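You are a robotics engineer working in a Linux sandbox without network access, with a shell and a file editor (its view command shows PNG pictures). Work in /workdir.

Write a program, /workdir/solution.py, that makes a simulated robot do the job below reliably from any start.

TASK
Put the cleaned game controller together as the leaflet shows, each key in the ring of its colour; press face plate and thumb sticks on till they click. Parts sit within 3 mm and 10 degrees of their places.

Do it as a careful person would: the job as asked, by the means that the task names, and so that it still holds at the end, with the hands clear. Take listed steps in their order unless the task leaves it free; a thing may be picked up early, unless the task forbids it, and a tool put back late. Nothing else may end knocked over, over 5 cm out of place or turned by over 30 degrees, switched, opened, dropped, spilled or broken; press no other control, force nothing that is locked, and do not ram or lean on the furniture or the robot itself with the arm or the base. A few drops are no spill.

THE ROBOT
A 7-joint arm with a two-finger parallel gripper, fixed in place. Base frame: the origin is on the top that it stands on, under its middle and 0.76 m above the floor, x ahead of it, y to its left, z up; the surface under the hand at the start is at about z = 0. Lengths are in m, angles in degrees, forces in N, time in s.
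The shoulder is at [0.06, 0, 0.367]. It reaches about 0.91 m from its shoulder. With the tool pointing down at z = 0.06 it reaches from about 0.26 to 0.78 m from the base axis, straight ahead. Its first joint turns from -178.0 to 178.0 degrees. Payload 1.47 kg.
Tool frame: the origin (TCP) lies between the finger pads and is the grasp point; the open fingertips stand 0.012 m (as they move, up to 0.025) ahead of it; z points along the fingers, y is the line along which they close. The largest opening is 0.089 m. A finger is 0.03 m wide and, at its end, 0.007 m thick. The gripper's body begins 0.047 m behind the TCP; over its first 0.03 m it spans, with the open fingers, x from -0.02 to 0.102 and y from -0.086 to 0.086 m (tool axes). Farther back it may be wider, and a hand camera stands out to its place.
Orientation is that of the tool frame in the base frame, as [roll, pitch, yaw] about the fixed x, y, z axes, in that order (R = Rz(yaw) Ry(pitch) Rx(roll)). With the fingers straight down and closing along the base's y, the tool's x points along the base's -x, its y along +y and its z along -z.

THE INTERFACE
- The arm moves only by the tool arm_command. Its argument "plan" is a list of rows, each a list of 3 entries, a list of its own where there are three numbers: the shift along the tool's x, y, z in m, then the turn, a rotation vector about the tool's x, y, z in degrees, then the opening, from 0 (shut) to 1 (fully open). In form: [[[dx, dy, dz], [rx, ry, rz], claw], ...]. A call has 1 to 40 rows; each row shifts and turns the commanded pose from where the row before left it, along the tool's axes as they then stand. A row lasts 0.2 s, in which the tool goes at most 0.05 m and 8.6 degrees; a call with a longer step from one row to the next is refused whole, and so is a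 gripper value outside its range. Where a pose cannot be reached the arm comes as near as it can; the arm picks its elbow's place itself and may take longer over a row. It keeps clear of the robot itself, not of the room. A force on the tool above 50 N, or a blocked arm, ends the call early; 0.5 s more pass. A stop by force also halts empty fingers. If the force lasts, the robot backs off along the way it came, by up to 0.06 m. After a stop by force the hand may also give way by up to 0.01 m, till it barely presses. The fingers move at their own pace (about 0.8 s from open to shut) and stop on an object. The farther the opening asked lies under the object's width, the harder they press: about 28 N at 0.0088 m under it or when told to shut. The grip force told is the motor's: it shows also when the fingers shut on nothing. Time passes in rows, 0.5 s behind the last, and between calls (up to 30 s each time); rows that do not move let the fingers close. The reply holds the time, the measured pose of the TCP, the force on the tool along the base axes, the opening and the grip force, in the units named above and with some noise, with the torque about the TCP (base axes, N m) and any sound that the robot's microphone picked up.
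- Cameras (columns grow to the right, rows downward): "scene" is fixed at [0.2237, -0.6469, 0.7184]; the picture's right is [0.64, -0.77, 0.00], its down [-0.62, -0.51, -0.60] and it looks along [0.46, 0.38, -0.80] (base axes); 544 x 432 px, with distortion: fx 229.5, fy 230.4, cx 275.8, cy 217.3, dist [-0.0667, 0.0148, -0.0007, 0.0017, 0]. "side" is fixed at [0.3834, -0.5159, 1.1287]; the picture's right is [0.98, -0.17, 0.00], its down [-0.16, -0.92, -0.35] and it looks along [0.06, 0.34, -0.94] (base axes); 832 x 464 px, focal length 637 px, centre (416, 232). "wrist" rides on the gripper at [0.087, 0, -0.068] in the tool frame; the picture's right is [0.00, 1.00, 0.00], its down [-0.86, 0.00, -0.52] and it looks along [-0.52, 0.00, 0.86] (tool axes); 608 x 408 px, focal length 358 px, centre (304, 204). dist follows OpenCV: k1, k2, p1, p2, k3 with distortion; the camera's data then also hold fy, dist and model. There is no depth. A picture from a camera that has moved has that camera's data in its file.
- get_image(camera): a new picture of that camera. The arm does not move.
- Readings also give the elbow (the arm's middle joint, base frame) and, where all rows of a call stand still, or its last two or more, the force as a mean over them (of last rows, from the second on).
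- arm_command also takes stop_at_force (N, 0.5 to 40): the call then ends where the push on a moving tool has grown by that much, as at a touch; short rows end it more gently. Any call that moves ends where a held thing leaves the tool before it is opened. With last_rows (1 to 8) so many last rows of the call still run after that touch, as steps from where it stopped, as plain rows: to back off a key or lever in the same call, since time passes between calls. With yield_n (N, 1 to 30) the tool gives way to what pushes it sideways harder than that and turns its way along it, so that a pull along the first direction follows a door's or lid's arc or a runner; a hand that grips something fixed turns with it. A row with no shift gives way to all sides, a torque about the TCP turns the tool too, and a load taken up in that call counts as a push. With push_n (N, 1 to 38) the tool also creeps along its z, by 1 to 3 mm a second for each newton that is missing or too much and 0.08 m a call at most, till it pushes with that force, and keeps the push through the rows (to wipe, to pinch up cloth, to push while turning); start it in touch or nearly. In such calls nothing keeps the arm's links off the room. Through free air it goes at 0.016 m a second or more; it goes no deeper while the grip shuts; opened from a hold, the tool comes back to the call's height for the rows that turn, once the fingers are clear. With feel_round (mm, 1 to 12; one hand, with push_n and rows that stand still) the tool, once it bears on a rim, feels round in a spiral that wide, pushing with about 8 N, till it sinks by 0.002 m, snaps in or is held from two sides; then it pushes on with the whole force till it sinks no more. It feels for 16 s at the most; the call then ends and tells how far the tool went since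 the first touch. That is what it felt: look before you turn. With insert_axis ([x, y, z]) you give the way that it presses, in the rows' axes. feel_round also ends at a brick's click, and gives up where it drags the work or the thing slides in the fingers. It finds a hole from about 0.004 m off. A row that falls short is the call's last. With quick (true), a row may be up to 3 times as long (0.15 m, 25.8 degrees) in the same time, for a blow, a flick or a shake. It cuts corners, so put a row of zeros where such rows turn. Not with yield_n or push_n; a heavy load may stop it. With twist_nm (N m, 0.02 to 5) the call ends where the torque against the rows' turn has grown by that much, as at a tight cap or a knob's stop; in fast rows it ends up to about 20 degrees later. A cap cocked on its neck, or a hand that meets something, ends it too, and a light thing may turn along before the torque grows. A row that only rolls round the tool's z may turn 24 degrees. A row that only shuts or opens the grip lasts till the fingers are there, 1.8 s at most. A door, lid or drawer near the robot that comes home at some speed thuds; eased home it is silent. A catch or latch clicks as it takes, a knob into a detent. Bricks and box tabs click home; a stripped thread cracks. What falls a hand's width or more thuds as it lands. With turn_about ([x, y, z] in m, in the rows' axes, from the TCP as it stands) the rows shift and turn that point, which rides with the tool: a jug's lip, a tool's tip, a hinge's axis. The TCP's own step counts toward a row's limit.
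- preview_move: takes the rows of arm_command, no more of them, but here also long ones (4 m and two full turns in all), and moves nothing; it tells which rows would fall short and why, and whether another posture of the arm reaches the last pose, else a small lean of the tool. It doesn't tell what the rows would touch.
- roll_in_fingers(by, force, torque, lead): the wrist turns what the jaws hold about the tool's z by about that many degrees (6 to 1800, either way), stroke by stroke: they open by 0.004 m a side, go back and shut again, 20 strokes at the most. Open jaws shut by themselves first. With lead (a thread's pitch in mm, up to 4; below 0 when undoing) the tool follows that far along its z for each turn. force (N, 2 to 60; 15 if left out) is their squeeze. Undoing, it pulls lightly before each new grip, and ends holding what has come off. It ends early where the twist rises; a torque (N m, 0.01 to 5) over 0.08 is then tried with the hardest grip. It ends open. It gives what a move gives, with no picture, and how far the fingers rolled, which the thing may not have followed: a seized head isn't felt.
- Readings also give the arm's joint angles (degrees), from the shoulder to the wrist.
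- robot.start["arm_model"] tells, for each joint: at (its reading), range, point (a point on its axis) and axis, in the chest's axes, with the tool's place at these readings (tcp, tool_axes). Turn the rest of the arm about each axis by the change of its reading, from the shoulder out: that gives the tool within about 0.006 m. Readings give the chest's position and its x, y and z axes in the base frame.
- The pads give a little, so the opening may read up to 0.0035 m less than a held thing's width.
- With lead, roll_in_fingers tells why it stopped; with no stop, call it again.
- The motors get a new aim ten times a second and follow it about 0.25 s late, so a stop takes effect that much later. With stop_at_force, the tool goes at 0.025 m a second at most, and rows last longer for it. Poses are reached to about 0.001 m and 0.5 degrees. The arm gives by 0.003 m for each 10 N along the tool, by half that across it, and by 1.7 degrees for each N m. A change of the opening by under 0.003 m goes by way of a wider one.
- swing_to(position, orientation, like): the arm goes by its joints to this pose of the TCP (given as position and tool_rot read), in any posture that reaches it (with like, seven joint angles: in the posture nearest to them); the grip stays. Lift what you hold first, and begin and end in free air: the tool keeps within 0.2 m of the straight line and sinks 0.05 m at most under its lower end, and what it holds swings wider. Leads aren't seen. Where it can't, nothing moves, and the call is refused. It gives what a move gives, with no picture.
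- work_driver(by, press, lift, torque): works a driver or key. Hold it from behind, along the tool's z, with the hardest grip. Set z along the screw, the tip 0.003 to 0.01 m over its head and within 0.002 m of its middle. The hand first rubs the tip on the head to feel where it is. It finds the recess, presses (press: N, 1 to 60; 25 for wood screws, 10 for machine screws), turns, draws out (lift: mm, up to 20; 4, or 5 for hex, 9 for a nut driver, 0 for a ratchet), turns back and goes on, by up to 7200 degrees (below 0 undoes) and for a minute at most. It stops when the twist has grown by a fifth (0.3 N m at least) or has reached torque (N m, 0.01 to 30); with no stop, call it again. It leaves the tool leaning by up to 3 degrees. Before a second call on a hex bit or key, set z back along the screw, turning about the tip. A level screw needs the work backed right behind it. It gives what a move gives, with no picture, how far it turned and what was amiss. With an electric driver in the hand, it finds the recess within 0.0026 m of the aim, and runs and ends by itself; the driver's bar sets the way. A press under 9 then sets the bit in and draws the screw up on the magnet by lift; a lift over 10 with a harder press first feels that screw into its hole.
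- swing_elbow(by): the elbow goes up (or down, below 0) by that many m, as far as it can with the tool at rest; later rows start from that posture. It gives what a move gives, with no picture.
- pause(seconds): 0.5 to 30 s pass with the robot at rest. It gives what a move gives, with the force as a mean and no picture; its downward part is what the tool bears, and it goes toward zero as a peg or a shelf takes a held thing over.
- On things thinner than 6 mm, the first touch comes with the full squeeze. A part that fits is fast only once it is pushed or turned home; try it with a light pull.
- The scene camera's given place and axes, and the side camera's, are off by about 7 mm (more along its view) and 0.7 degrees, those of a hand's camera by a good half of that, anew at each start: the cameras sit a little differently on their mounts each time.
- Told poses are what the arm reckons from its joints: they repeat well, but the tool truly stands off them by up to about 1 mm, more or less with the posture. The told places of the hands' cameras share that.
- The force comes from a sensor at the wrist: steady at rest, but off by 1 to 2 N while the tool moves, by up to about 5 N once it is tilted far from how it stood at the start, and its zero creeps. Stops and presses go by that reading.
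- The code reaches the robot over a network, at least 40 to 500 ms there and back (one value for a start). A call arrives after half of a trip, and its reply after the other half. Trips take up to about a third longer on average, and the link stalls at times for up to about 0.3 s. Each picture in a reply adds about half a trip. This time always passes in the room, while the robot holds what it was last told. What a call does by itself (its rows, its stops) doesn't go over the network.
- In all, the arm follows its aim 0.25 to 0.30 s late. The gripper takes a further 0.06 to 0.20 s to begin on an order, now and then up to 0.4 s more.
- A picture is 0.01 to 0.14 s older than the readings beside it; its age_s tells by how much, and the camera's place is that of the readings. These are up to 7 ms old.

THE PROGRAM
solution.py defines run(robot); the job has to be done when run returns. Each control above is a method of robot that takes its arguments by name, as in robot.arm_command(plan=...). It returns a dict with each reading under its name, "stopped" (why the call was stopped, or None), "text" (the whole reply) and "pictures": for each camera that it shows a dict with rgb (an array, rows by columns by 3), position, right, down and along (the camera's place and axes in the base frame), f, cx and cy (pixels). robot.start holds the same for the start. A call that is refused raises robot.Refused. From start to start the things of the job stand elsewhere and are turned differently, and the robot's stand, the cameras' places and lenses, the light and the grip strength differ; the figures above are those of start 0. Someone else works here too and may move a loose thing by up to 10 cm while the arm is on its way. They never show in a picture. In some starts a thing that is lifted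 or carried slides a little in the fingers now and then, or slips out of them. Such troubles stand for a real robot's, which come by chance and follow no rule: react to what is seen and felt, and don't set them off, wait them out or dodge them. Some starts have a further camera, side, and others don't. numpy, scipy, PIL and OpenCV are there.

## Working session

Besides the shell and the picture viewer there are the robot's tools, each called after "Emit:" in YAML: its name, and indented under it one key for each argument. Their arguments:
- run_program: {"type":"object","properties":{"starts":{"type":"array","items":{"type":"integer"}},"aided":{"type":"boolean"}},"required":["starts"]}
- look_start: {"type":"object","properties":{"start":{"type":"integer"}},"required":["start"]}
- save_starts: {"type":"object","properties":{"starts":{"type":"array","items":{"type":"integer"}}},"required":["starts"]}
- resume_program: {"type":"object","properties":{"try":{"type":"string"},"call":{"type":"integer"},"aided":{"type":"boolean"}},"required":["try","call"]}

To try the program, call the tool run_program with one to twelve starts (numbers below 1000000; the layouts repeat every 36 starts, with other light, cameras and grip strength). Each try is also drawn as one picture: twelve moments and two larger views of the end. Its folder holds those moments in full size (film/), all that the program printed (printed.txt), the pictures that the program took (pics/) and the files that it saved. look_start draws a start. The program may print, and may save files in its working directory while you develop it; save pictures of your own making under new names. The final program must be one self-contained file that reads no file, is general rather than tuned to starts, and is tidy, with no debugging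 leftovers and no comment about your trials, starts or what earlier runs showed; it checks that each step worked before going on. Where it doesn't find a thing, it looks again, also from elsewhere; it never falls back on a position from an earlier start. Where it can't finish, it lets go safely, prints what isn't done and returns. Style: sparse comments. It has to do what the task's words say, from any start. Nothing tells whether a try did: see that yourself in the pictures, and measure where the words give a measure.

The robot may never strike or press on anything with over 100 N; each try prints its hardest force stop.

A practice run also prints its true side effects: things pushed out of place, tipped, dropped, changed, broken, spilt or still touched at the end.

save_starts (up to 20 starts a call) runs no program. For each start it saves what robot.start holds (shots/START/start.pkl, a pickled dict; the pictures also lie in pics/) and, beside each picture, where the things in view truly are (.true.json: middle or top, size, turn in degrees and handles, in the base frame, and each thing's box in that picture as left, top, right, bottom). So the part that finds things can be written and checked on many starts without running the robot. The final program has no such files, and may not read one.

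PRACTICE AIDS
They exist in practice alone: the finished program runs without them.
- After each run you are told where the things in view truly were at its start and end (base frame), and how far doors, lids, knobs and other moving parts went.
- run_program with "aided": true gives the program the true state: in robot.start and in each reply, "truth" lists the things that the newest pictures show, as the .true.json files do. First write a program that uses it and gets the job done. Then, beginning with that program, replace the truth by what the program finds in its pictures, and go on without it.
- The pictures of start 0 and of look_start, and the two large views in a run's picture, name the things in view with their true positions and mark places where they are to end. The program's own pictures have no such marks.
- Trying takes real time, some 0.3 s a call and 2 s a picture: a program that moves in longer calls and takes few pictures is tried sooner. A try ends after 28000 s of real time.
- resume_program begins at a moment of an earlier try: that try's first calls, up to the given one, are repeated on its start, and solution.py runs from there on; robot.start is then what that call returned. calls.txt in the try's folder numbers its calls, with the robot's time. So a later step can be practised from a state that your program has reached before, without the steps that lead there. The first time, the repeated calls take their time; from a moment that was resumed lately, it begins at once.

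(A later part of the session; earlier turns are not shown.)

```bash
cd /workdir; python3 - <<'E'
import json,glob,numpy as np
for s in (1,6,12,13,17,27,34,35):
    T={}
    for f in glob.glob(f'shots/{s}/pics/*.true.json'):
        for t in json.load(open(f))['things']:
            T[(t['name'],tuple(t['centre']))]=t
    print(s)
    o=[]
    for k,t in sorted(T.items()):
        p=np.array(t['centre'])*1000
        n=t['name'].replace(' push key','').replace('controller ','').replace('rumble ','').replace('orange ','').replace('thumb ','')
        o.append(f"{n}({p[0]:.0f},{p[1]:.0f},z{t['foot_top_z'][0]*1000:.0f}-{t['foot_top_z'][1]*1000:.0f},a{t['yaw']:.0f}{',T%d'%t['tilt'] if t['tilt'] else ''})" if 'yaw' in t else n)
    print('   ',' '.join(o))
import cv2
im=cv2.imread('shots/27/pics/000_side.png'); cv2.imwrite('/tmp/a.png',cv2.resize(im,None,fx=2,fy=2,interpolation=cv2.INTER_CUBIC))
E
```

```text
1
    blue(564,-239,z6-27,a-45) cross key(529,-383,z0-20,a-85) face plate(362,46,z6-15,a-45) green(588,-433,z0-21,a145) battery(652,-259,z6-19,a81) red(414,-271,z0-21,a145) motor(557,-314,z0-13,a-160) motor(668,-377,z0-13,a137) stick(633,-131,z6-31,a-45) stick(703,-198,z6-31,a-67) yellow(591,-266,z6-27,a-45)
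6
    blue(494,-168,z6-27,a-45) cross key(642,-109,z6-26,a120) face plate(307,103,z6-15,a-135) green(327,-265,z0-21,a66) battery(335,-143,z0-13,a59) red(504,-208,z6-27,a155) motor(520,-102,z6-19,a-45) motor(602,-296,z0-13,a147) stick(562,-60,z6-31,a-45) stick(581,-130,z6-31,a161) yellow(573,-254,z0-21,a146)
12
    blue(425,-256,z-2-13,a-48,T90) cross key(533,-182,z6-26,a-169) face plate(212,164,z6-15,a-132) green(556,-78,z6-27,a73) battery(259,-263,z0-13,a-38) red(273,-182,z0-21,a85) right bench drawer motor(211,-204,z0-13,a77) motor(396,-307,z0-13,a85) stick(497,-146,z6-31,a-59) stick(526,-297,z0-25,a62) yellow(481,-274,z0-21,a125)
13
    blue(556,-342,z0-21,a-6) cross key(612,-155,z6-26,a-49) face plate(256,82,z6-15,a-45) green(465,-293,z0-21,a-28) battery(274,-261,z0-13,a142) red(455,-258,z6-27,a98) motor(522,-201,z6-19,a-79) motor(540,-250,z6-19,a82) stick(499,-269,z6-31,a175) stick(602,-109,z6-31,a128) yellow(453,-341,z0-21,a7)
17
    blue(498,-231,z6-27,a122) cross key(564,-129,z6-26,a-45) face plate(220,117,z6-15,a-45) green(359,-326,z0-21,a114) battery(491,-151,z6-19,a130) red(367,-262,z0-21,a147) motor(447,-249,z6-19,a70) motor(489,-267,z0-13,a-55) stick(421,-283,z0-25,a135) stick(477,-199,z6-31,a-17) yellow(301,-191,z0-21,a-36)
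27
    blue(368,-256,z0-21,a-142) cross key(545,-173,z6-26,a-68) face plate(256,153,z6-15,a-45) green(332,-197,z0-21,a-69) battery(421,-328,z0-13,a-29) red(351,160,z6-27,a89) motor(503,-139,z6-19,a22) motor(580,-82,z6-19,a-69) stick(455,-214,z0-25,a117) stick(527,-25,z6-31,a-45) yellow(559,-113,z6-27,a-15)
34
    blue(651,-192,z6-27,a-6) cross key(705,-200,z6-26,a-45) face plate(362,46,z6-15,a-45) green(571,-293,z6-27,a-6) battery(439,-375,z0-13,a-13) red(651,-292,z6-27,a54) motor(532,-349,z0-13,a126) motor(618,-349,z-1-18,a-37,T21) stick(668,-166,z6-31,a-45) stick(724,-157,z6-31,a28) yellow(632,-216,z6-27,a-68)
35
    blue(363,-378,z0-21,a65) cross key(613,-207,z6-26,a-9) face plate(256,11,z6-15,a-45) green(557,-233,z6-27,a47) battery(514,-278,z6-19,a29) red(274,-293,z0-21,a-83) motor(222,-57,z6-19,a26) motor(283,-369,z0-13,a-100) stick(384,-417,z0-25,a-8) stick(391,-322,z0-25,a152) yellow(441,-344,z-2-13,a-49,T90)
```

View /tmp/a.png

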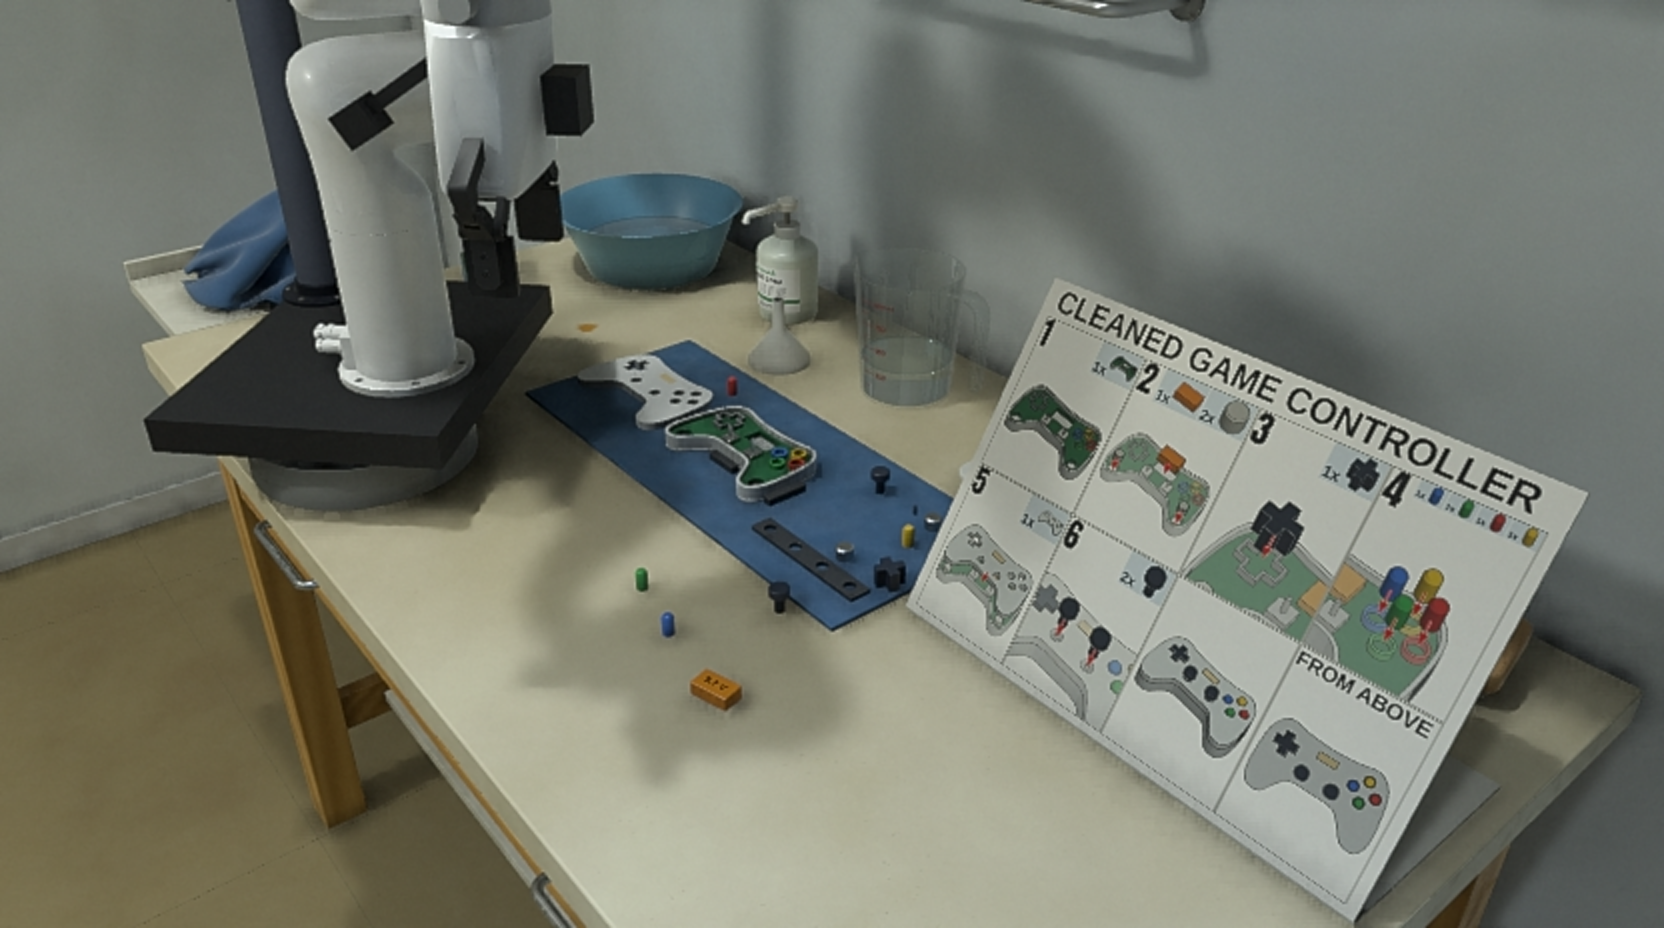

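View /tmp/mos_wrist0.png

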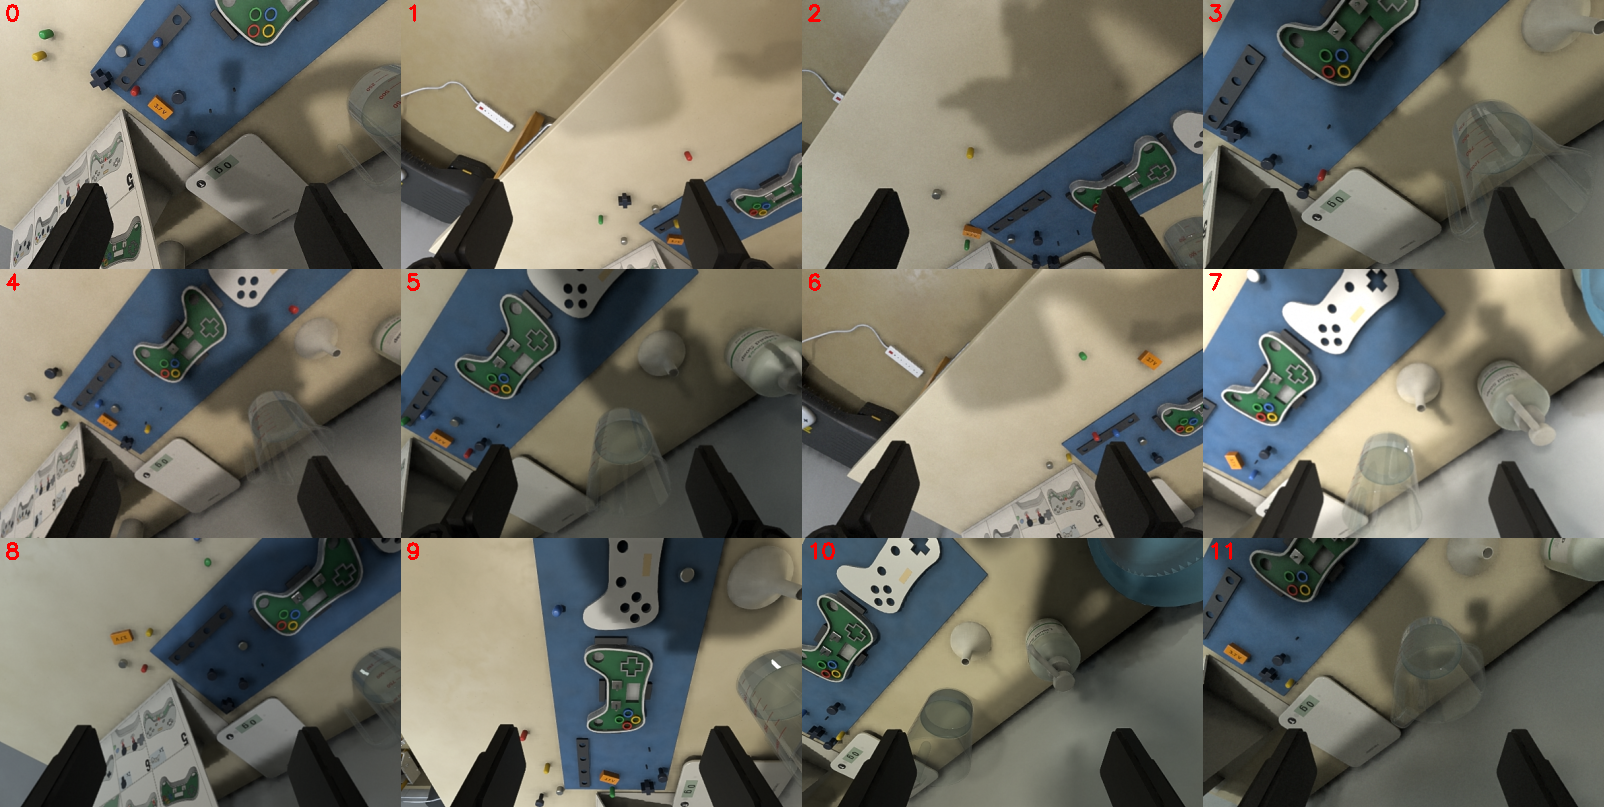

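```bash
mkdir -p /workdir/dev && cd /workdir && cat > dev/explore_lib.py <<'E'
import numpy as np, pickle, json
from scipy.spatial.transform import Rotation as Rot
def down(yaw, tilt=0.0):
    """tool x (camera side) points along heading yaw+180; tilt about tool y"""
    return Rot.from_euler('z', yaw, degrees=True).as_matrix() @ np.diag([-1.,1,-1]) @ Rot.from_euler('y', tilt, degrees=True).as_matrix()
class Arm:
    def __init__(s, robot):
        s.r=robot; s.log=[]; s.claw=1.0; s.take(robot.start)
    def take(s, rep):
        s.last=rep; s.p=np.array(rep['position'],float); s.R=Rot.from_euler('xyz',rep['tool_rot'],degrees=True).as_matrix(); return rep
    def rows(s,p,R,claw,step=0.045,turn=8.0,p0=None,R0=None):
        p0=s.p if p0 is None else p0; R0=s.R if R0 is None else R0
        rv=Rot.from_matrix(R0.T@R).as_rotvec()
        n=int(max(1,np.ceil(np.linalg.norm(p-p0)/step),np.ceil(np.degrees(np.linalg.norm(rv))/turn)))
        out=[]
        for i in range(n):
            Ri=R0@Rot.from_rotvec(rv*i/n).as_matrix()
            out.append([(Ri.T@(p-p0)/n).tolist(),np.degrees(rv/n).tolist(),claw])
        return out
    def go(s,p,R=None,claw=None,step=0.045,still=0,**kw):
        p=np.array(p,float); R=s.R if R is None else R
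        if claw is not None: s.claw=claw
        rows=s.rows(p,R,s.claw,step)+[[[0,0,0],[0,0,0],s.claw]]*still
        for i in range(0,len(rows),40):
            rep=s.take(s.r.arm_command(plan=rows[i:i+40],**kw))
        print('go',np.round(p,4),'err mm',np.round((s.p-p)*1000,1),'deg',np.round(Rot.from_matrix(R.T@s.R).as_rotvec(degrees=True),2),'F',rep['contact_force'],'w',rep['width'],'t',rep['time'],rep['stopped'],rep['joint angles'],list(rep.get('pictures',{})))
        return rep
    def snap(s,tag,cam='wrist'):
        rep=s.take(s.r.get_image(camera=cam))
        s.log.append((tag,rep)); return rep
    def save(s,name='log.pkl'):
        pickle.dump(s.log,open(name,'wb'))
    def aim(s,target,dist,yaw,tilt=31.2):
        R=down(yaw,tilt)
        cam=np.array([0.087,0,-0.068]); al=np.array([-0.5183,0,0.8552])
        return np.array(target)-R@(cam+al*dist),R
E
cat > /tmp/body.py <<'E'
def run(robot):
    a=Arm(robot)
    T={t['name']:t for t in robot.start['truth']}
    print(json.dumps(robot.start['truth'])[:1500])
    sh=np.array(T['controller shell']['centre']); yaw=T['controller shell']['yaw']
    u=np.array([np.cos(np.radians(yaw)),np.sin(np.radians(yaw)),0]); v=np.array([-u[1],u[0],0])
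    rep=a.go(a.p+[0,0,0.01]); print(rep['text']); print(rep.keys())
    for k,(off,dist,dy,tilt) in enumerate([((0,0),0.30,90,31.2),((0,0),0.19,90,31.2),((0.045,0),0.14,90,31.2),((-0.045,0),0.14,90,31.2),((0,0),0.2,90,0),((0,0),0.2,45,0),((0,0),0.2,0,0),((0,0),0.2,0,31.2),((0.04,0),0.15,0,0),((-0.182,0),0.2,90,31.2),((-0.182,0),0.2,90,0),((-0.182,0),0.2,45,0)]):
        p,R=a.aim(sh+u*off[0]+v*off[1]+[0,0,0.005],dist,yaw+dy,tilt)
        a.go(p,R,still=2); rep=a.snap(k)
    print(rep['text'])
    a.save()
E
cat dev/explore_lib.py /tmp/body.py > solution.py
```

```text
(no output)
```

Emit:
run_program:
  starts: [2]
  aided: true

```text
start 2: the program crashed; ended at 3 s after 3 calls; force stops 0; side effects: none; picture: runs/003_start2/film.png
truly, at the start (base frame, m): rumble motor middle [0.648, -0.264, 0.013], turned 56.0 degrees; rumble motor middle [0.528, -0.397, 0.007], turned -167.0 degrees; orange battery middle [0.628, -0.341, 0.01], turned 76.0 degrees; yellow push key middle [0.437, -0.33, 0.01], turned 6.0 degrees; red push key middle [0.296, 0.011, 0.016], turned 179.0 degrees; green push key middle [0.671, -0.355, 0.01], turned -142.0 degrees; blue push key middle [0.479, 0.078, 0.016], turned 1.0 degrees; cross key middle [0.728, -0.17, 0.016], turned -133.0 degrees; face plate middle [0.362, 0.046, 0.011], turned -45.0 degrees; thumb stick middle [0.636, -0.213, 0.018], turned 167.0 degrees; thumb stick middle [0.717, -0.211, 0.018], turned -44.0 degrees; controller shell middle [0.491, -0.082, 0.022], turned -45.0 degrees; blue work mat middle [0.495, -0.078, 0.008], turned -45.0 degrees
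truly, at the end (base frame, m): 
yaw": 179.0, "tilt": 0, "foot_top_z": [0.006, 0.027]}, {"name": "green push key", "centre": [0.671, -0.355, 0.01], "size": [0.011, 0.011, 0.02], "yaw": -142.0, "tilt": 0, "foot_top_z": [0.0, 0.021]}, {"name": "blue push key", "centre": [0.479, 0.078, 0.016], "size": [0.011, 0.011, 0.02], "yaw": 1.0, "tilt": 0, "foot_top_z": [0.006, 0.027]}, {"name": "cross key", "centre": [0.728, -0.17, 0.016], "size": [0.027, 0.027, 0.02], "yaw": -133.0, "tilt": 0, "foot_top_z": [0.006, 0.026]}, {"name": "face plate", "centre": [0.362, 0.046, 0.011], "size": [0.159, 0.097, 0.009], "yaw": -45.0, "tilt": 0, "foot_top_z": [0.006, 0.015]}, {"name": "thumb stick", "centre": [0.636, -0.213, 0.018], "size": [0.019, 0.019, 0.025], "yaw": 167.0, "tilt": 0, "foot_top_z": [0.006, 0.031]}, {"name": "thumb stick", "centre": [0.717, -0.211, 0.018], "si
go [ 0.3073 -0.2818  0.2555] err mm [ 0.3 -0.4 -0.3] deg [ 0.1 -0.1  0. ] F [0.1, 0.0, -0.1] w 0.0888 t 0.8 None [-52.9, -12.6, 4.1, 142.8, 1.2, 49.6, 130.2] []
time: 0.8
position: [0.3076, -0.2822, 0.2552]
tool_rot: [-179.9, 0.1, -179.9]
contact_force: [0.1, 0.0, -0.1]
moment: [0.0, 0.02, 0.0]
width: 0.0888
grip_force: 0.0
joint angles: [-52.9, -12.6, 4.1, 142.8, 1.2, 49.6, 130.2]
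elbow: [0.0551, 0.0119, 0.6641]
joints allow a turn about the tool's z of: [50.0, -350.0]
chest position: [-0.0001, 0.0001, 0.3671]
chest axes: [[1.0, 0.0, 0.0], [0.0, 1.0, 0.0], [0.0, 0.0, 1.0]]
dict_keys(['stopped', 'text', 'time', 'position', 'tool_rot', 'contact_force', 'moment', 'width', 'grip_force', 'joint angles', 'elbow', "joints allow a turn about the tool's z of", 'chest position', 'chest axes', 'truth', 'pictures'])
go [ 0.5186 -0.0544  0.2238] err mm [-0.7  0.8 -0.1] deg [-0.15  0.2  -0.09] F [0.0, 0.1, -0.2] w 0.0888 t 3.2 None [-21.6, 26.2, 28.9, 103.4, -30.9, 82.2, 154.8] []
Traceback (most recent call last):
  File "solution.py", line 46, in run
    a.go(p,R,still=2); rep=a.snap(k)
                           ~~~~~~^^^
  File "solution.py", line 29, in snap
    rep=s.take(s.r.get_image(camera=cam))
  File "solution.py", line 10, in take
    s.last=rep; s.p=np.array(rep['position'],float); s.R=Rot.from_euler('xyz',rep['tool_rot'],degrees=True).as_matrix(); return rep
                             ~~~^^^^^^^^^^^^
KeyError: 'position'
```

```bash
cd /workdir && sed -i "s/rep=s.take(s.r.get_image(camera=cam))/rep=s.r.get_image(camera=cam); rep['arm']={k:v for k,v in s.last.items() if k!='pictures'}/" dev/explore_lib.py && sed -i "s/print(json.dumps(robot.start\['truth'\])\[:1500\])/pass/" /tmp/body.py && cat dev/explore_lib.py /tmp/body.py > solution.py; ls -R runs | head -30
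```

```text
runs:
003_start2

runs/003_start2:
calls.txt
film
film.png
pics
printed.txt
solution.py

runs/003_start2/film:
00_0s.png
01_0s.png
02_0s.png
03_0s.png
04_0s.png
05_0s.png
06_3s.png
07_3s.png
08_3s.png
09_3s.png
10_3s.png
11_3s.png

runs/003_start2/pics:
000_scene.json
000_scene.png
000_side.json
000_side.png
```

Emit:
run_program:
  starts: [2]
  aided: true

```text
start 2: the program ran to its end; ended at 27 s after 25 calls; force stops 0; side effects: none; picture: runs/004_start2/film.png
truly, at the start (base frame, m): rumble motor middle [0.648, -0.264, 0.013], turned 56.0 degrees; rumble motor middle [0.528, -0.397, 0.007], turned -167.0 degrees; orange battery middle [0.628, -0.341, 0.01], turned 76.0 degrees; yellow push key middle [0.437, -0.33, 0.01], turned 6.0 degrees; red push key middle [0.296, 0.011, 0.016], turned 179.0 degrees; green push key middle [0.671, -0.355, 0.01], turned -142.0 degrees; blue push key middle [0.479, 0.078, 0.016], turned 1.0 degrees; cross key middle [0.728, -0.17, 0.016], turned -133.0 degrees; face plate middle [0.362, 0.046, 0.011], turned -45.0 degrees; thumb stick middle [0.636, -0.213, 0.018], turned 167.0 degrees; thumb stick middle [0.717, -0.211, 0.018], turned -44.0 degrees; controller shell middle [0.491, -0.082, 0.022], turned -45.0 degrees; blue work mat middle [0.495, -0.078, 0.008], turned -45.0 degrees
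truly, at the end (base frame, m): 
0.02, 0.0]
width: 0.0888
grip_force: 0.0
joint angles: [-52.9, -12.6, 4.1, 142.8, 1.2, 49.6, 130.2]
elbow: [0.0551, 0.0119, 0.6641]
joints allow a turn about the tool's z of: [50.0, -350.0]
chest position: [-0.0001, 0.0001, 0.3671]
chest axes: [[1.0, 0.0, 0.0], [0.0, 1.0, 0.0], [0.0, 0.0, 1.0]]
dict_keys(['stopped', 'text', 'time', 'position', 'tool_rot', 'contact_force', 'moment', 'width', 'grip_force', 'joint angles', 'elbow', "joints allow a turn about the tool's z of", 'chest position', 'chest axes', 'truth', 'pictures'])
go [ 0.5186 -0.0544  0.2238] err mm [-0.7  0.8 -0.1] deg [-0.15  0.2  -0.09] F [0.0, 0.1, -0.2] w 0.0888 t 3.2 None [-21.6, 26.2, 28.9, 103.4, -30.9, 82.2, 154.8] []
go [ 0.5187 -0.0543  0.1138] err mm [ 0.7  0.  -0.2] deg [-0.05 -0.    0.09] F [0.1, 0.1, -0.1] w 0.0888 t 5.0 None [-20.6, 38.2, 26.6, 105.2, -37.9, 71.5, 162.2] []
go [ 0.5505 -0.0861  0.0638] err mm [-0.  -0.5  0.7] deg [ 0.05 -0.1   0.09] F [0.0, -0.1, -0.2] w 0.0888 t 6.5 None [-19.2, 48.2, 22.0, 96.0, -41.1, 69.2, 160.1] []
go [ 0.4869 -0.0225  0.0638] err mm [0.  0.1 0.3] deg [ 0.05 -0.1   0.09] F [0.0, 0.1, -0.1] w 0.0888 t 8.2 None [-18.1, 40.7, 25.9, 111.5, -40.0, 64.7, 169.4] []
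go [ 0.4792 -0.0938  0.13  ] err mm [ 0.6 -0.1 -0.3] deg [-0.1  0.2  0. ] F [-0.1, 0.2, -0.1] w 0.0888 t 10.1 None [-53.1, 18.2, 38.9, 136.3, -22.3, 31.4, 138.7] []
go [ 0.4743 -0.082   0.13  ] err mm [-0.2  0.1  0.1] deg [-0.  -0.3 -0.4] F [0.2, 0.1, 0.0] w 0.0888 t 12.5 None [-32.9, 13.4, 20.7, 139.1, -9.8, 28.3, 175.6] []
go [ 0.4792 -0.0702  0.13  ] err mm [ 0.9 -0.2  0.7] deg [-0.1  0.2  0.1] F [0.3, 0.1, -0.3] w 0.0888 t 14.8 None [62.5, 41.2, -71.3, 133.5, 57.4, 48.0, 175.5] []
go [ 0.5187 -0.1097  0.1238] err mm [-0.5 -0.4 -0.9] deg [ 0.05  0.   -0.09] F [-0.1, 0.2, 0.2] w 0.0888 t 16.7 None [22.0, 56.1, -55.5, 93.9, 49.5, 90.7, 175.2] []
go [ 0.5258 -0.1168  0.0873] err mm [-0.2  0.5  0.4] deg [0.  0.1 0. ] F [0.1, 0.2, -0.2] w 0.0888 t 18.6 None [45.1, 51.6, -61.0, 120.9, 63.8, 50.0, 169.3] []
go [0.39   0.0744 0.1238] err mm [ 0.5 -0.1 -0.1] deg [-0.    0.1   0.17] F [0.0, 0.1, -0.2] w 0.0888 t 22.3 None [82.0, 39.3, -62.2, 129.6, 22.4, 62.9, 136.0] []
go [0.3505 0.0349 0.13  ] err mm [-0.4  0.4 -0.2] deg [ 0.1 -0.1  0. ] F [0.0, 0.3, 0.0] w 0.0888 t 24.2 None [124.6, 16.7, -109.1, 163.2, 36.7, 27.0, 116.1] []
go [0.3456 0.0467 0.13  ] err mm [ 0.9 -0.2 -0.3] deg [-0.1  0.3  0. ] F [0.0, 0.2, -0.1] w 0.0888 t 26.6 None [120.4, 23.9, -100.9, 162.0, 48.2, 32.6, 155.1] []
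taken
```

```bash
cd /workdir; ls runs/004_start2 runs/004_start2/pics; cat > dev/mos.py <<'E'
import cv2,numpy as np,sys
def mosaic(ims,cols,out,sc=1.0,labels=None):
    ims=[cv2.resize(i,None,fx=sc,fy=sc,interpolation=cv2.INTER_AREA if sc<1 else cv2.INTER_CUBIC) for i in ims]
    H=max(i.shape[0] for i in ims);W=max(i.shape[1] for i in ims)
    o=np.zeros((H*((len(ims)+cols-1)//cols),W*cols,3),np.uint8)
    for k,i in enumerate(ims):
        if i.ndim==2: i=cv2.cvtColor(i,cv2.COLOR_GRAY2BGR)
        i=i.copy()
        cv2.putText(i,str(labels[k] if labels else k),(3,14),0,0.5,(0,0,255),1)
        o[k//cols*H:k//cols*H+i.shape[0],k%cols*W:k%cols*W+i.shape[1]]=i
    cv2.imwrite(out,o)
if __name__=='__main__':
    cols=int(sys.argv[1]);sc=float(sys.argv[2]);fs=sys.argv[3:]
    mosaic([cv2.imread(f) for f in fs],cols,'/tmp/m.png',sc,[f.split('/')[-1][:-4] for f in fs])
E
python3 dev/mos.py 3 1 $(ls runs/004_start2/pics/*wrist.png | tail -12)
```

```text
runs/004_start2:
calls.txt
film
film.png
log.pkl
pics
printed.txt
solution.py

runs/004_start2/pics:
000_scene.json
000_scene.png
000_side.json
000_side.png
000_wrist.json
000_wrist.png
003_wrist.json
003_wrist.png
005_wrist.json
005_wrist.png
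008_wrist.json
008_wrist.png
010_wrist.json
010_wrist.png
013_wrist.json
013_wrist.png
015_wrist.json
015_wrist.png
017_wrist.json
017_wrist.png
020_wrist.json
020_wrist.png
022_wrist.json
022_wrist.png
025_wrist.json
025_wrist.png
027_wrist.json
027_wrist.png
029_wrist.json
029_wrist.png
```

View /tmp/m.png

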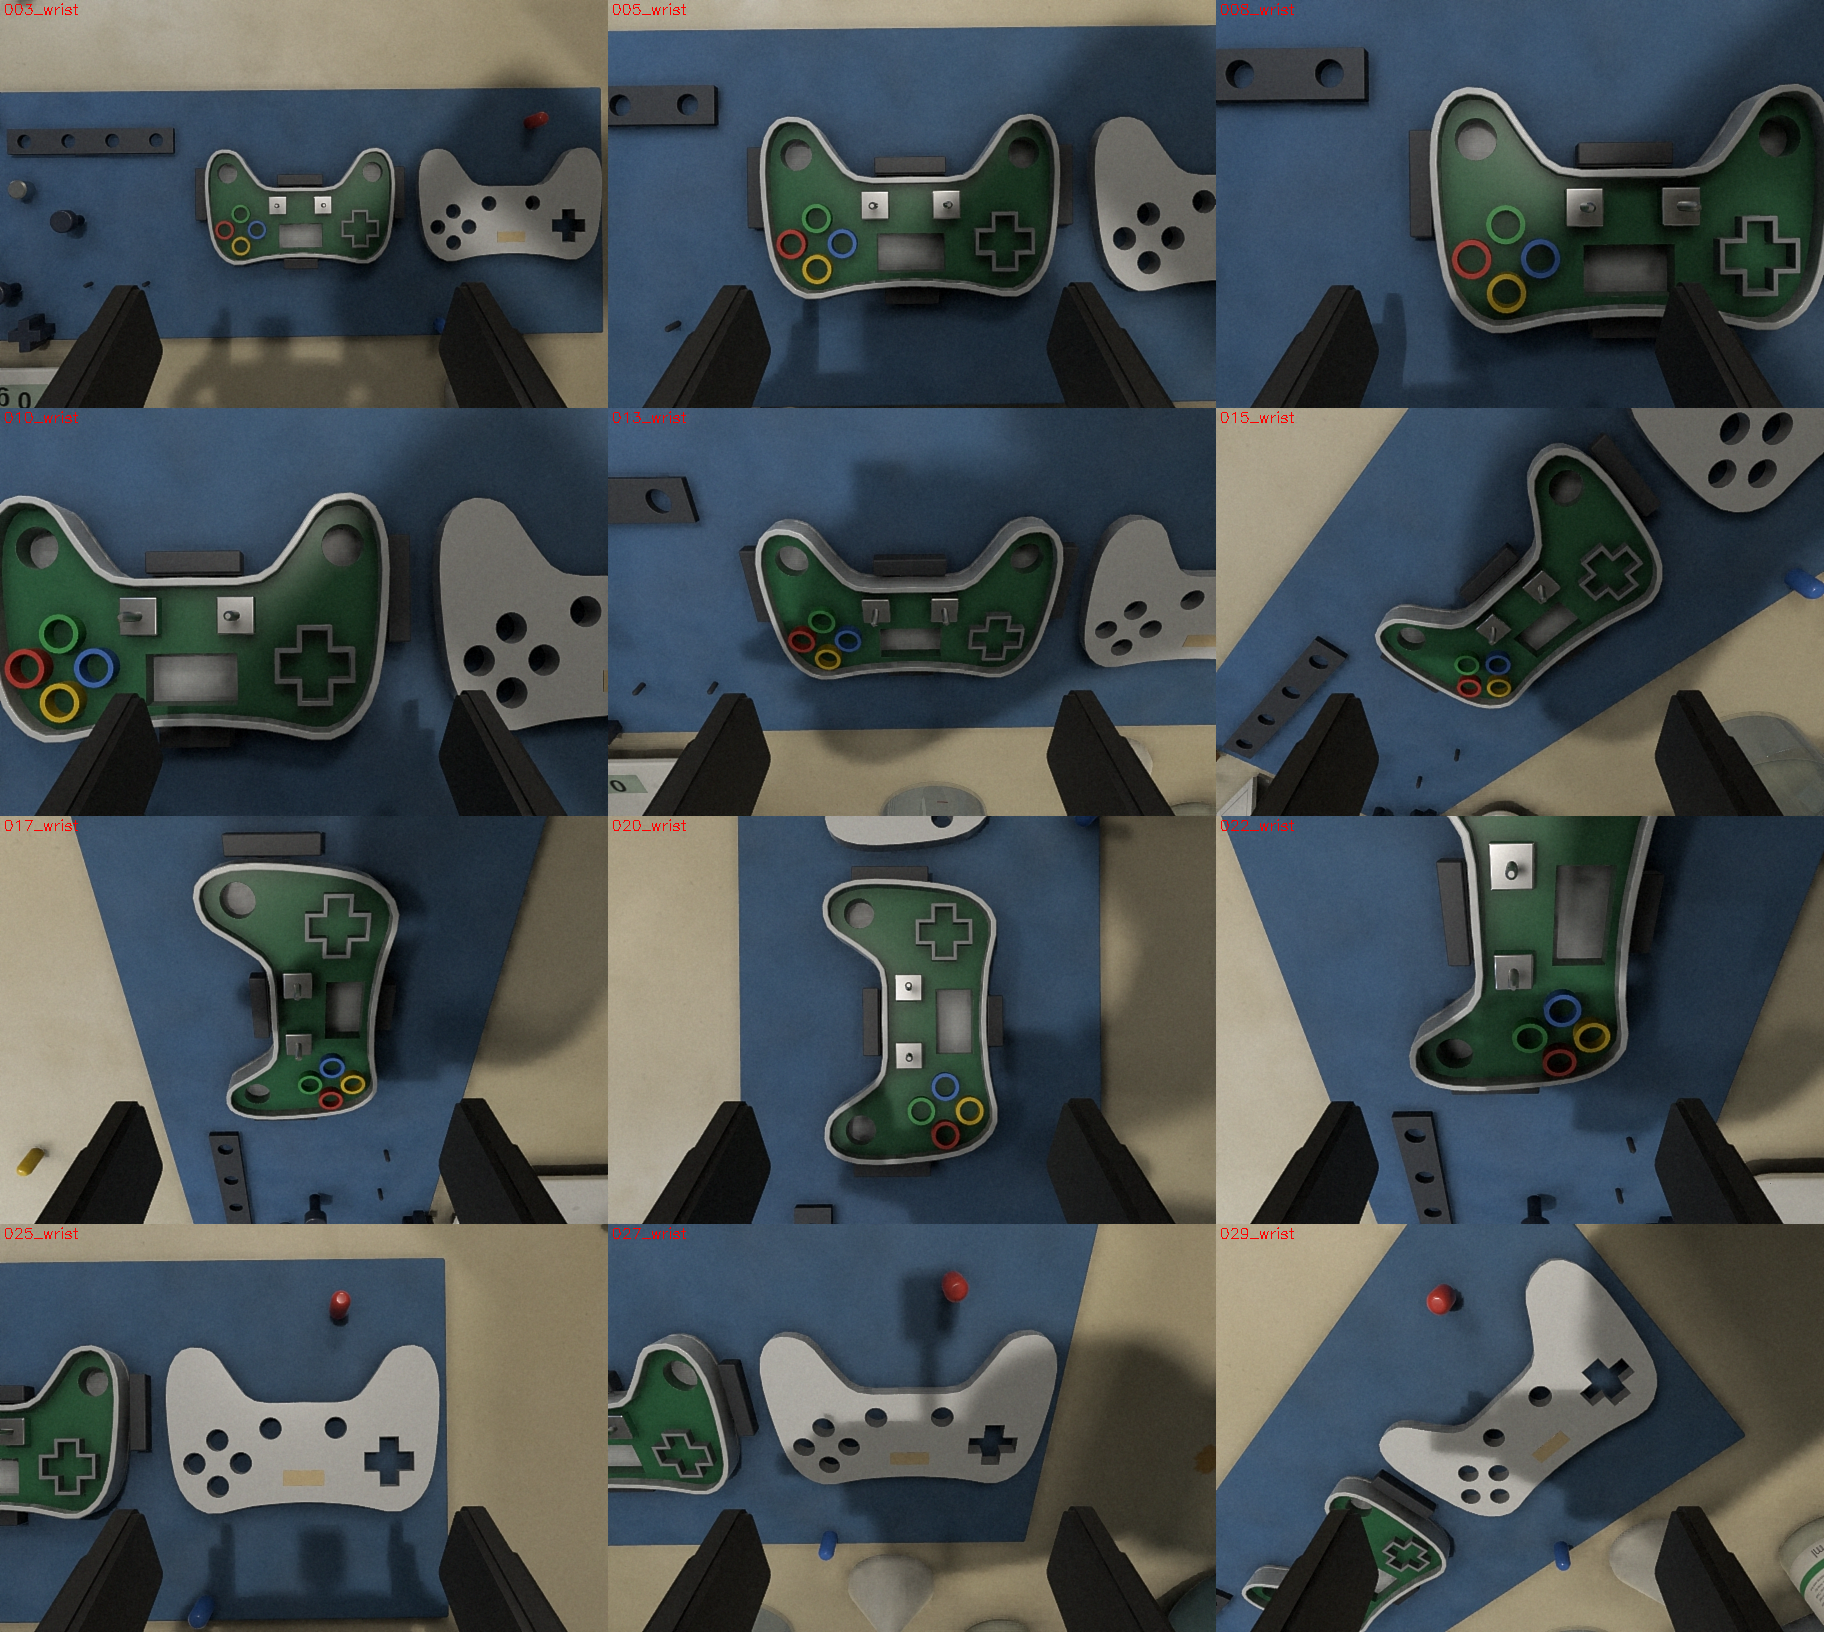

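View /workdir/runs/004_start2/film.png

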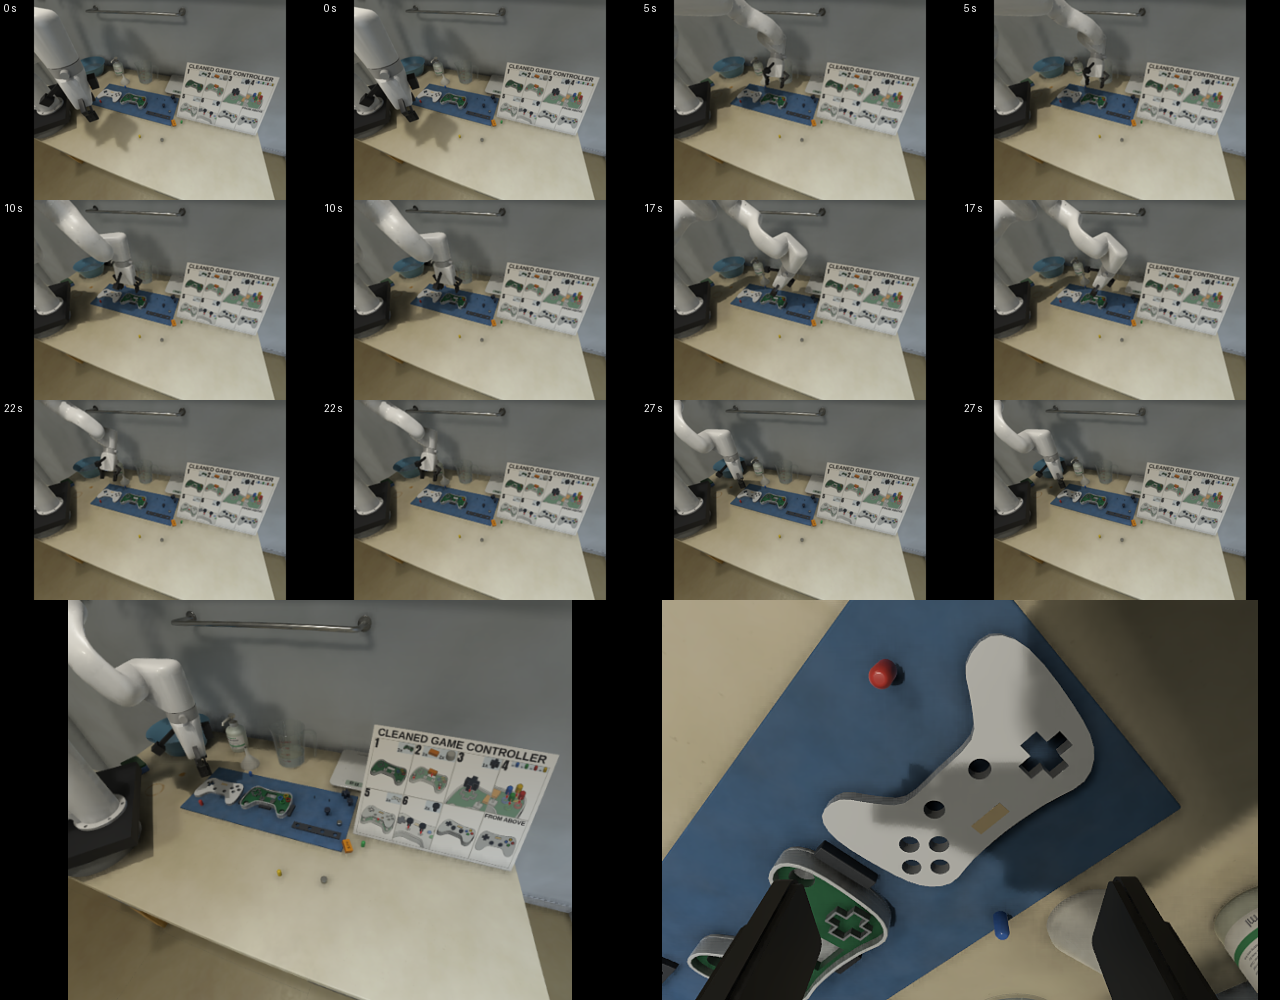

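```bash
cd /workdir; python3 - <<'E'
import cv2,numpy as np
def g(im): return np.clip(255*(im/255.)**0.65,0,255).astype(np.uint8)
a=cv2.imread('runs/004_start2/pics/010_wrist.png')[70:350,0:420]
b=cv2.imread('runs/004_start2/pics/022_wrist.png')[0:280,100:520]
cv2.imwrite('/tmp/a.png',g(np.vstack([cv2.resize(x,None,fx=3,fy=3,interpolation=cv2.INTER_CUBIC) for x in (a,b)])))
E
```

```text
(no output)
```

View /tmp/a.png

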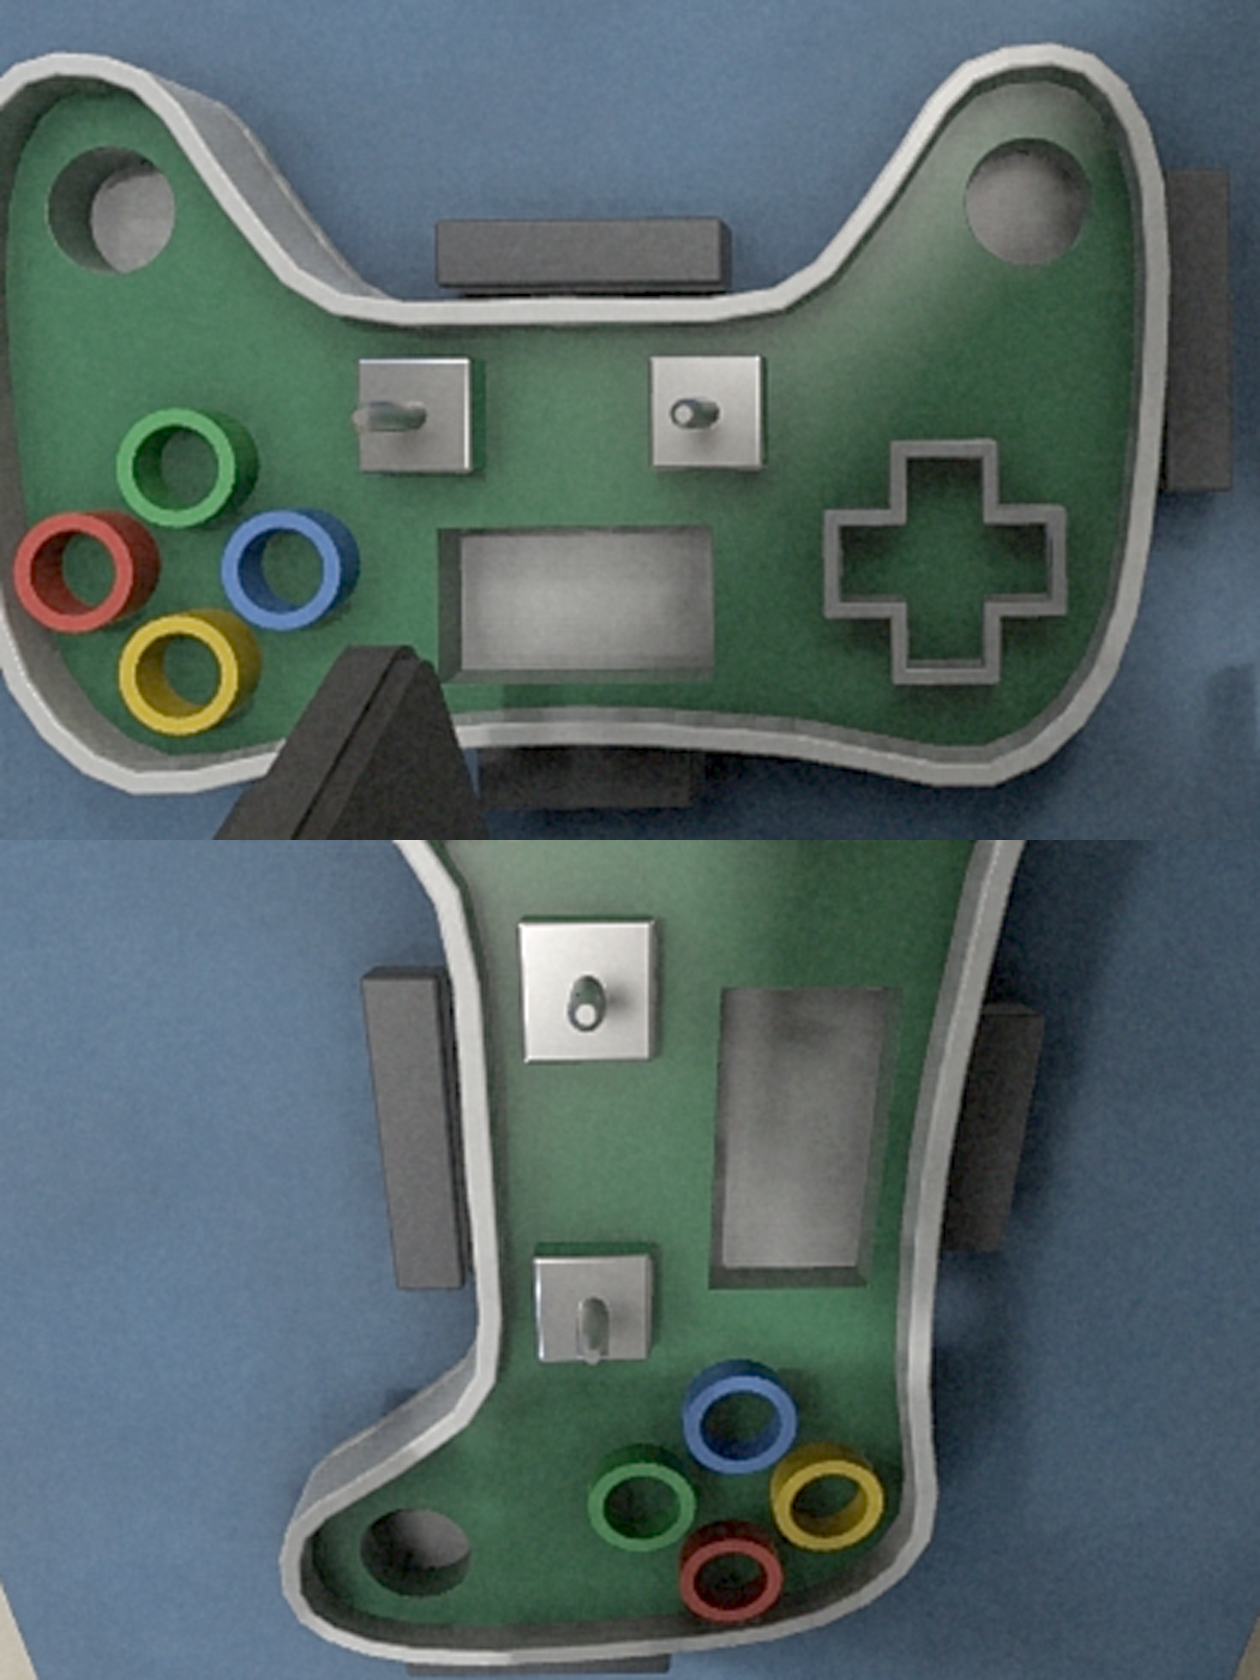

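```bash
cd /workdir; cat > dev/geo.py <<'E'
import numpy as np, cv2, pickle
from scipy.spatial.transform import Rotation as Rot
def campose(pic):
    R=np.array([pic['right'],pic['down'],pic['along']],float).T
    u,_,v=np.linalg.svd(R); return u@v,np.array(pic['position'],float)
def proj(P,R,t,pic):
    q=(P-t)@R
    return np.stack([pic['cx']+pic['f']*q[...,0]/q[...,2],pic['cy']+pic['f']*q[...,1]/q[...,2]],-1)
def Rz(a): return Rot.from_euler('z',a,degrees=True).as_matrix()
def ortho(pic,R,t,origin,yaw,z,xr,yr,res):
    xs=np.arange(xr[0],xr[1],res);ys=np.arange(yr[1],yr[0],-res)
    X,Y=np.meshgrid(xs,ys);P=np.stack([X,Y,np.full_like(X,z)],-1)@Rz(yaw).T+origin
    uv=proj(P,R,t,pic).astype(np.float32)
    return cv2.remap(pic['rgb'],uv[...,0],uv[...,1],cv2.INTER_CUBIC)
def gam(im,g=0.65): return np.clip(255*(im/255.)**g,0,255).astype(np.uint8)
E
python3 - <<'E'
import sys; sys.path.insert(0,'dev')
from geo import *
from mos import mosaic
L=pickle.load(open('runs/004_start2/log.pkl','rb'))
print(L[0][1]['text'],L[0][1].keys())
for k,r in L:
    pic=r['pictures']['wrist'];R,t=campose(pic);a=r['arm']
    Rt=Rot.from_euler('xyz',a['tool_rot'],degrees=True).as_matrix()
    print(k,pic['f'],pic['cx'],pic['cy'],np.round(Rt.T@(t-a['position'])*1000,2),np.round(Rot.from_matrix(Rt.T@R).as_euler('xyz',degrees=True),2),pic['age_s'])
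ims=[]
for k,r in L[:9]:
    pic=r['pictures']['wrist'];R,t=campose(pic)
    im=gam(ortho(pic,R,t,np.array([0.4905,-0.0825,0]),-45,0.028,(-.09,.09),(-.06,.06),0.0003))[...,::-1].copy()
    for x in range(-90,90,10): cv2.line(im,(int((x+90)/.3),0),(int((x+90)/.3),400),(0,255,255) if x==0 else (90,90,90),1)
    for y in range(-60,60,10): cv2.line(im,(0,int((60-y)/.3)),(600,int((60-y)/.3)),(0,255,255) if y==0 else (90,90,90),1)
    ims.append(im)
mosaic(ims,3,'/tmp/m.png')
E
```

```text
taken dict_keys(['stopped', 'text', 'taken', 'truth', 'pictures', 'arm'])
0 358.4 304.0 204.0 [ 86.56  -2.03 -67.02] [-31.04  -0.    89.89] 0.048
1 358.4 304.0 204.0 [ 86.53  -1.7  -66.85] [-3.103e+01 -2.000e-02  8.986e+01] 0.045
2 358.4 304.0 204.0 [ 86.65  -1.67 -66.85] [-3.106e+01 -3.000e-02  8.987e+01] 0.031
3 358.4 304.0 204.0 [ 86.67  -1.95 -66.6 ] [-3.107e+01 -4.000e-02  8.984e+01] 0.051
4 358.4 304.0 204.0 [ 87.28  -1.93 -66.8 ] [-3.108e+01  7.000e-02  8.991e+01] 0.048
5 358.4 304.0 204.0 [ 85.66  -1.5  -67.05] [-3.105e+01 -2.000e-02  8.991e+01] 0.044
6 358.4 304.0 204.0 [ 84.59  -0.38 -66.91] [-31.1   -0.1   89.93] 0.031
7 358.4 304.0 204.0 [ 84.88  -0.78 -68.08] [-31.08  -0.13  89.95] 0.051
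8 358.4 304.0 204.0 [ 84.69  -0.71 -66.65] [-3.111e+01 -7.000e-02  8.994e+01] 0.048
9 358.4 304.0 204.0 [ 86.44  -1.81 -67.05] [-3.105e+01 -8.000e-02  8.986e+01] 0.051
10 358.4 304.0 204.0 [ 86.93  -2.17 -66.85] [-3.107e+01  3.000e-02  8.985e+01] 0.048
11 358.4 304.0 204.0 [ 85.75  -1.78 -66.76] [-3.106e+01  1.000e-02  8.991e+01] 0.044
```

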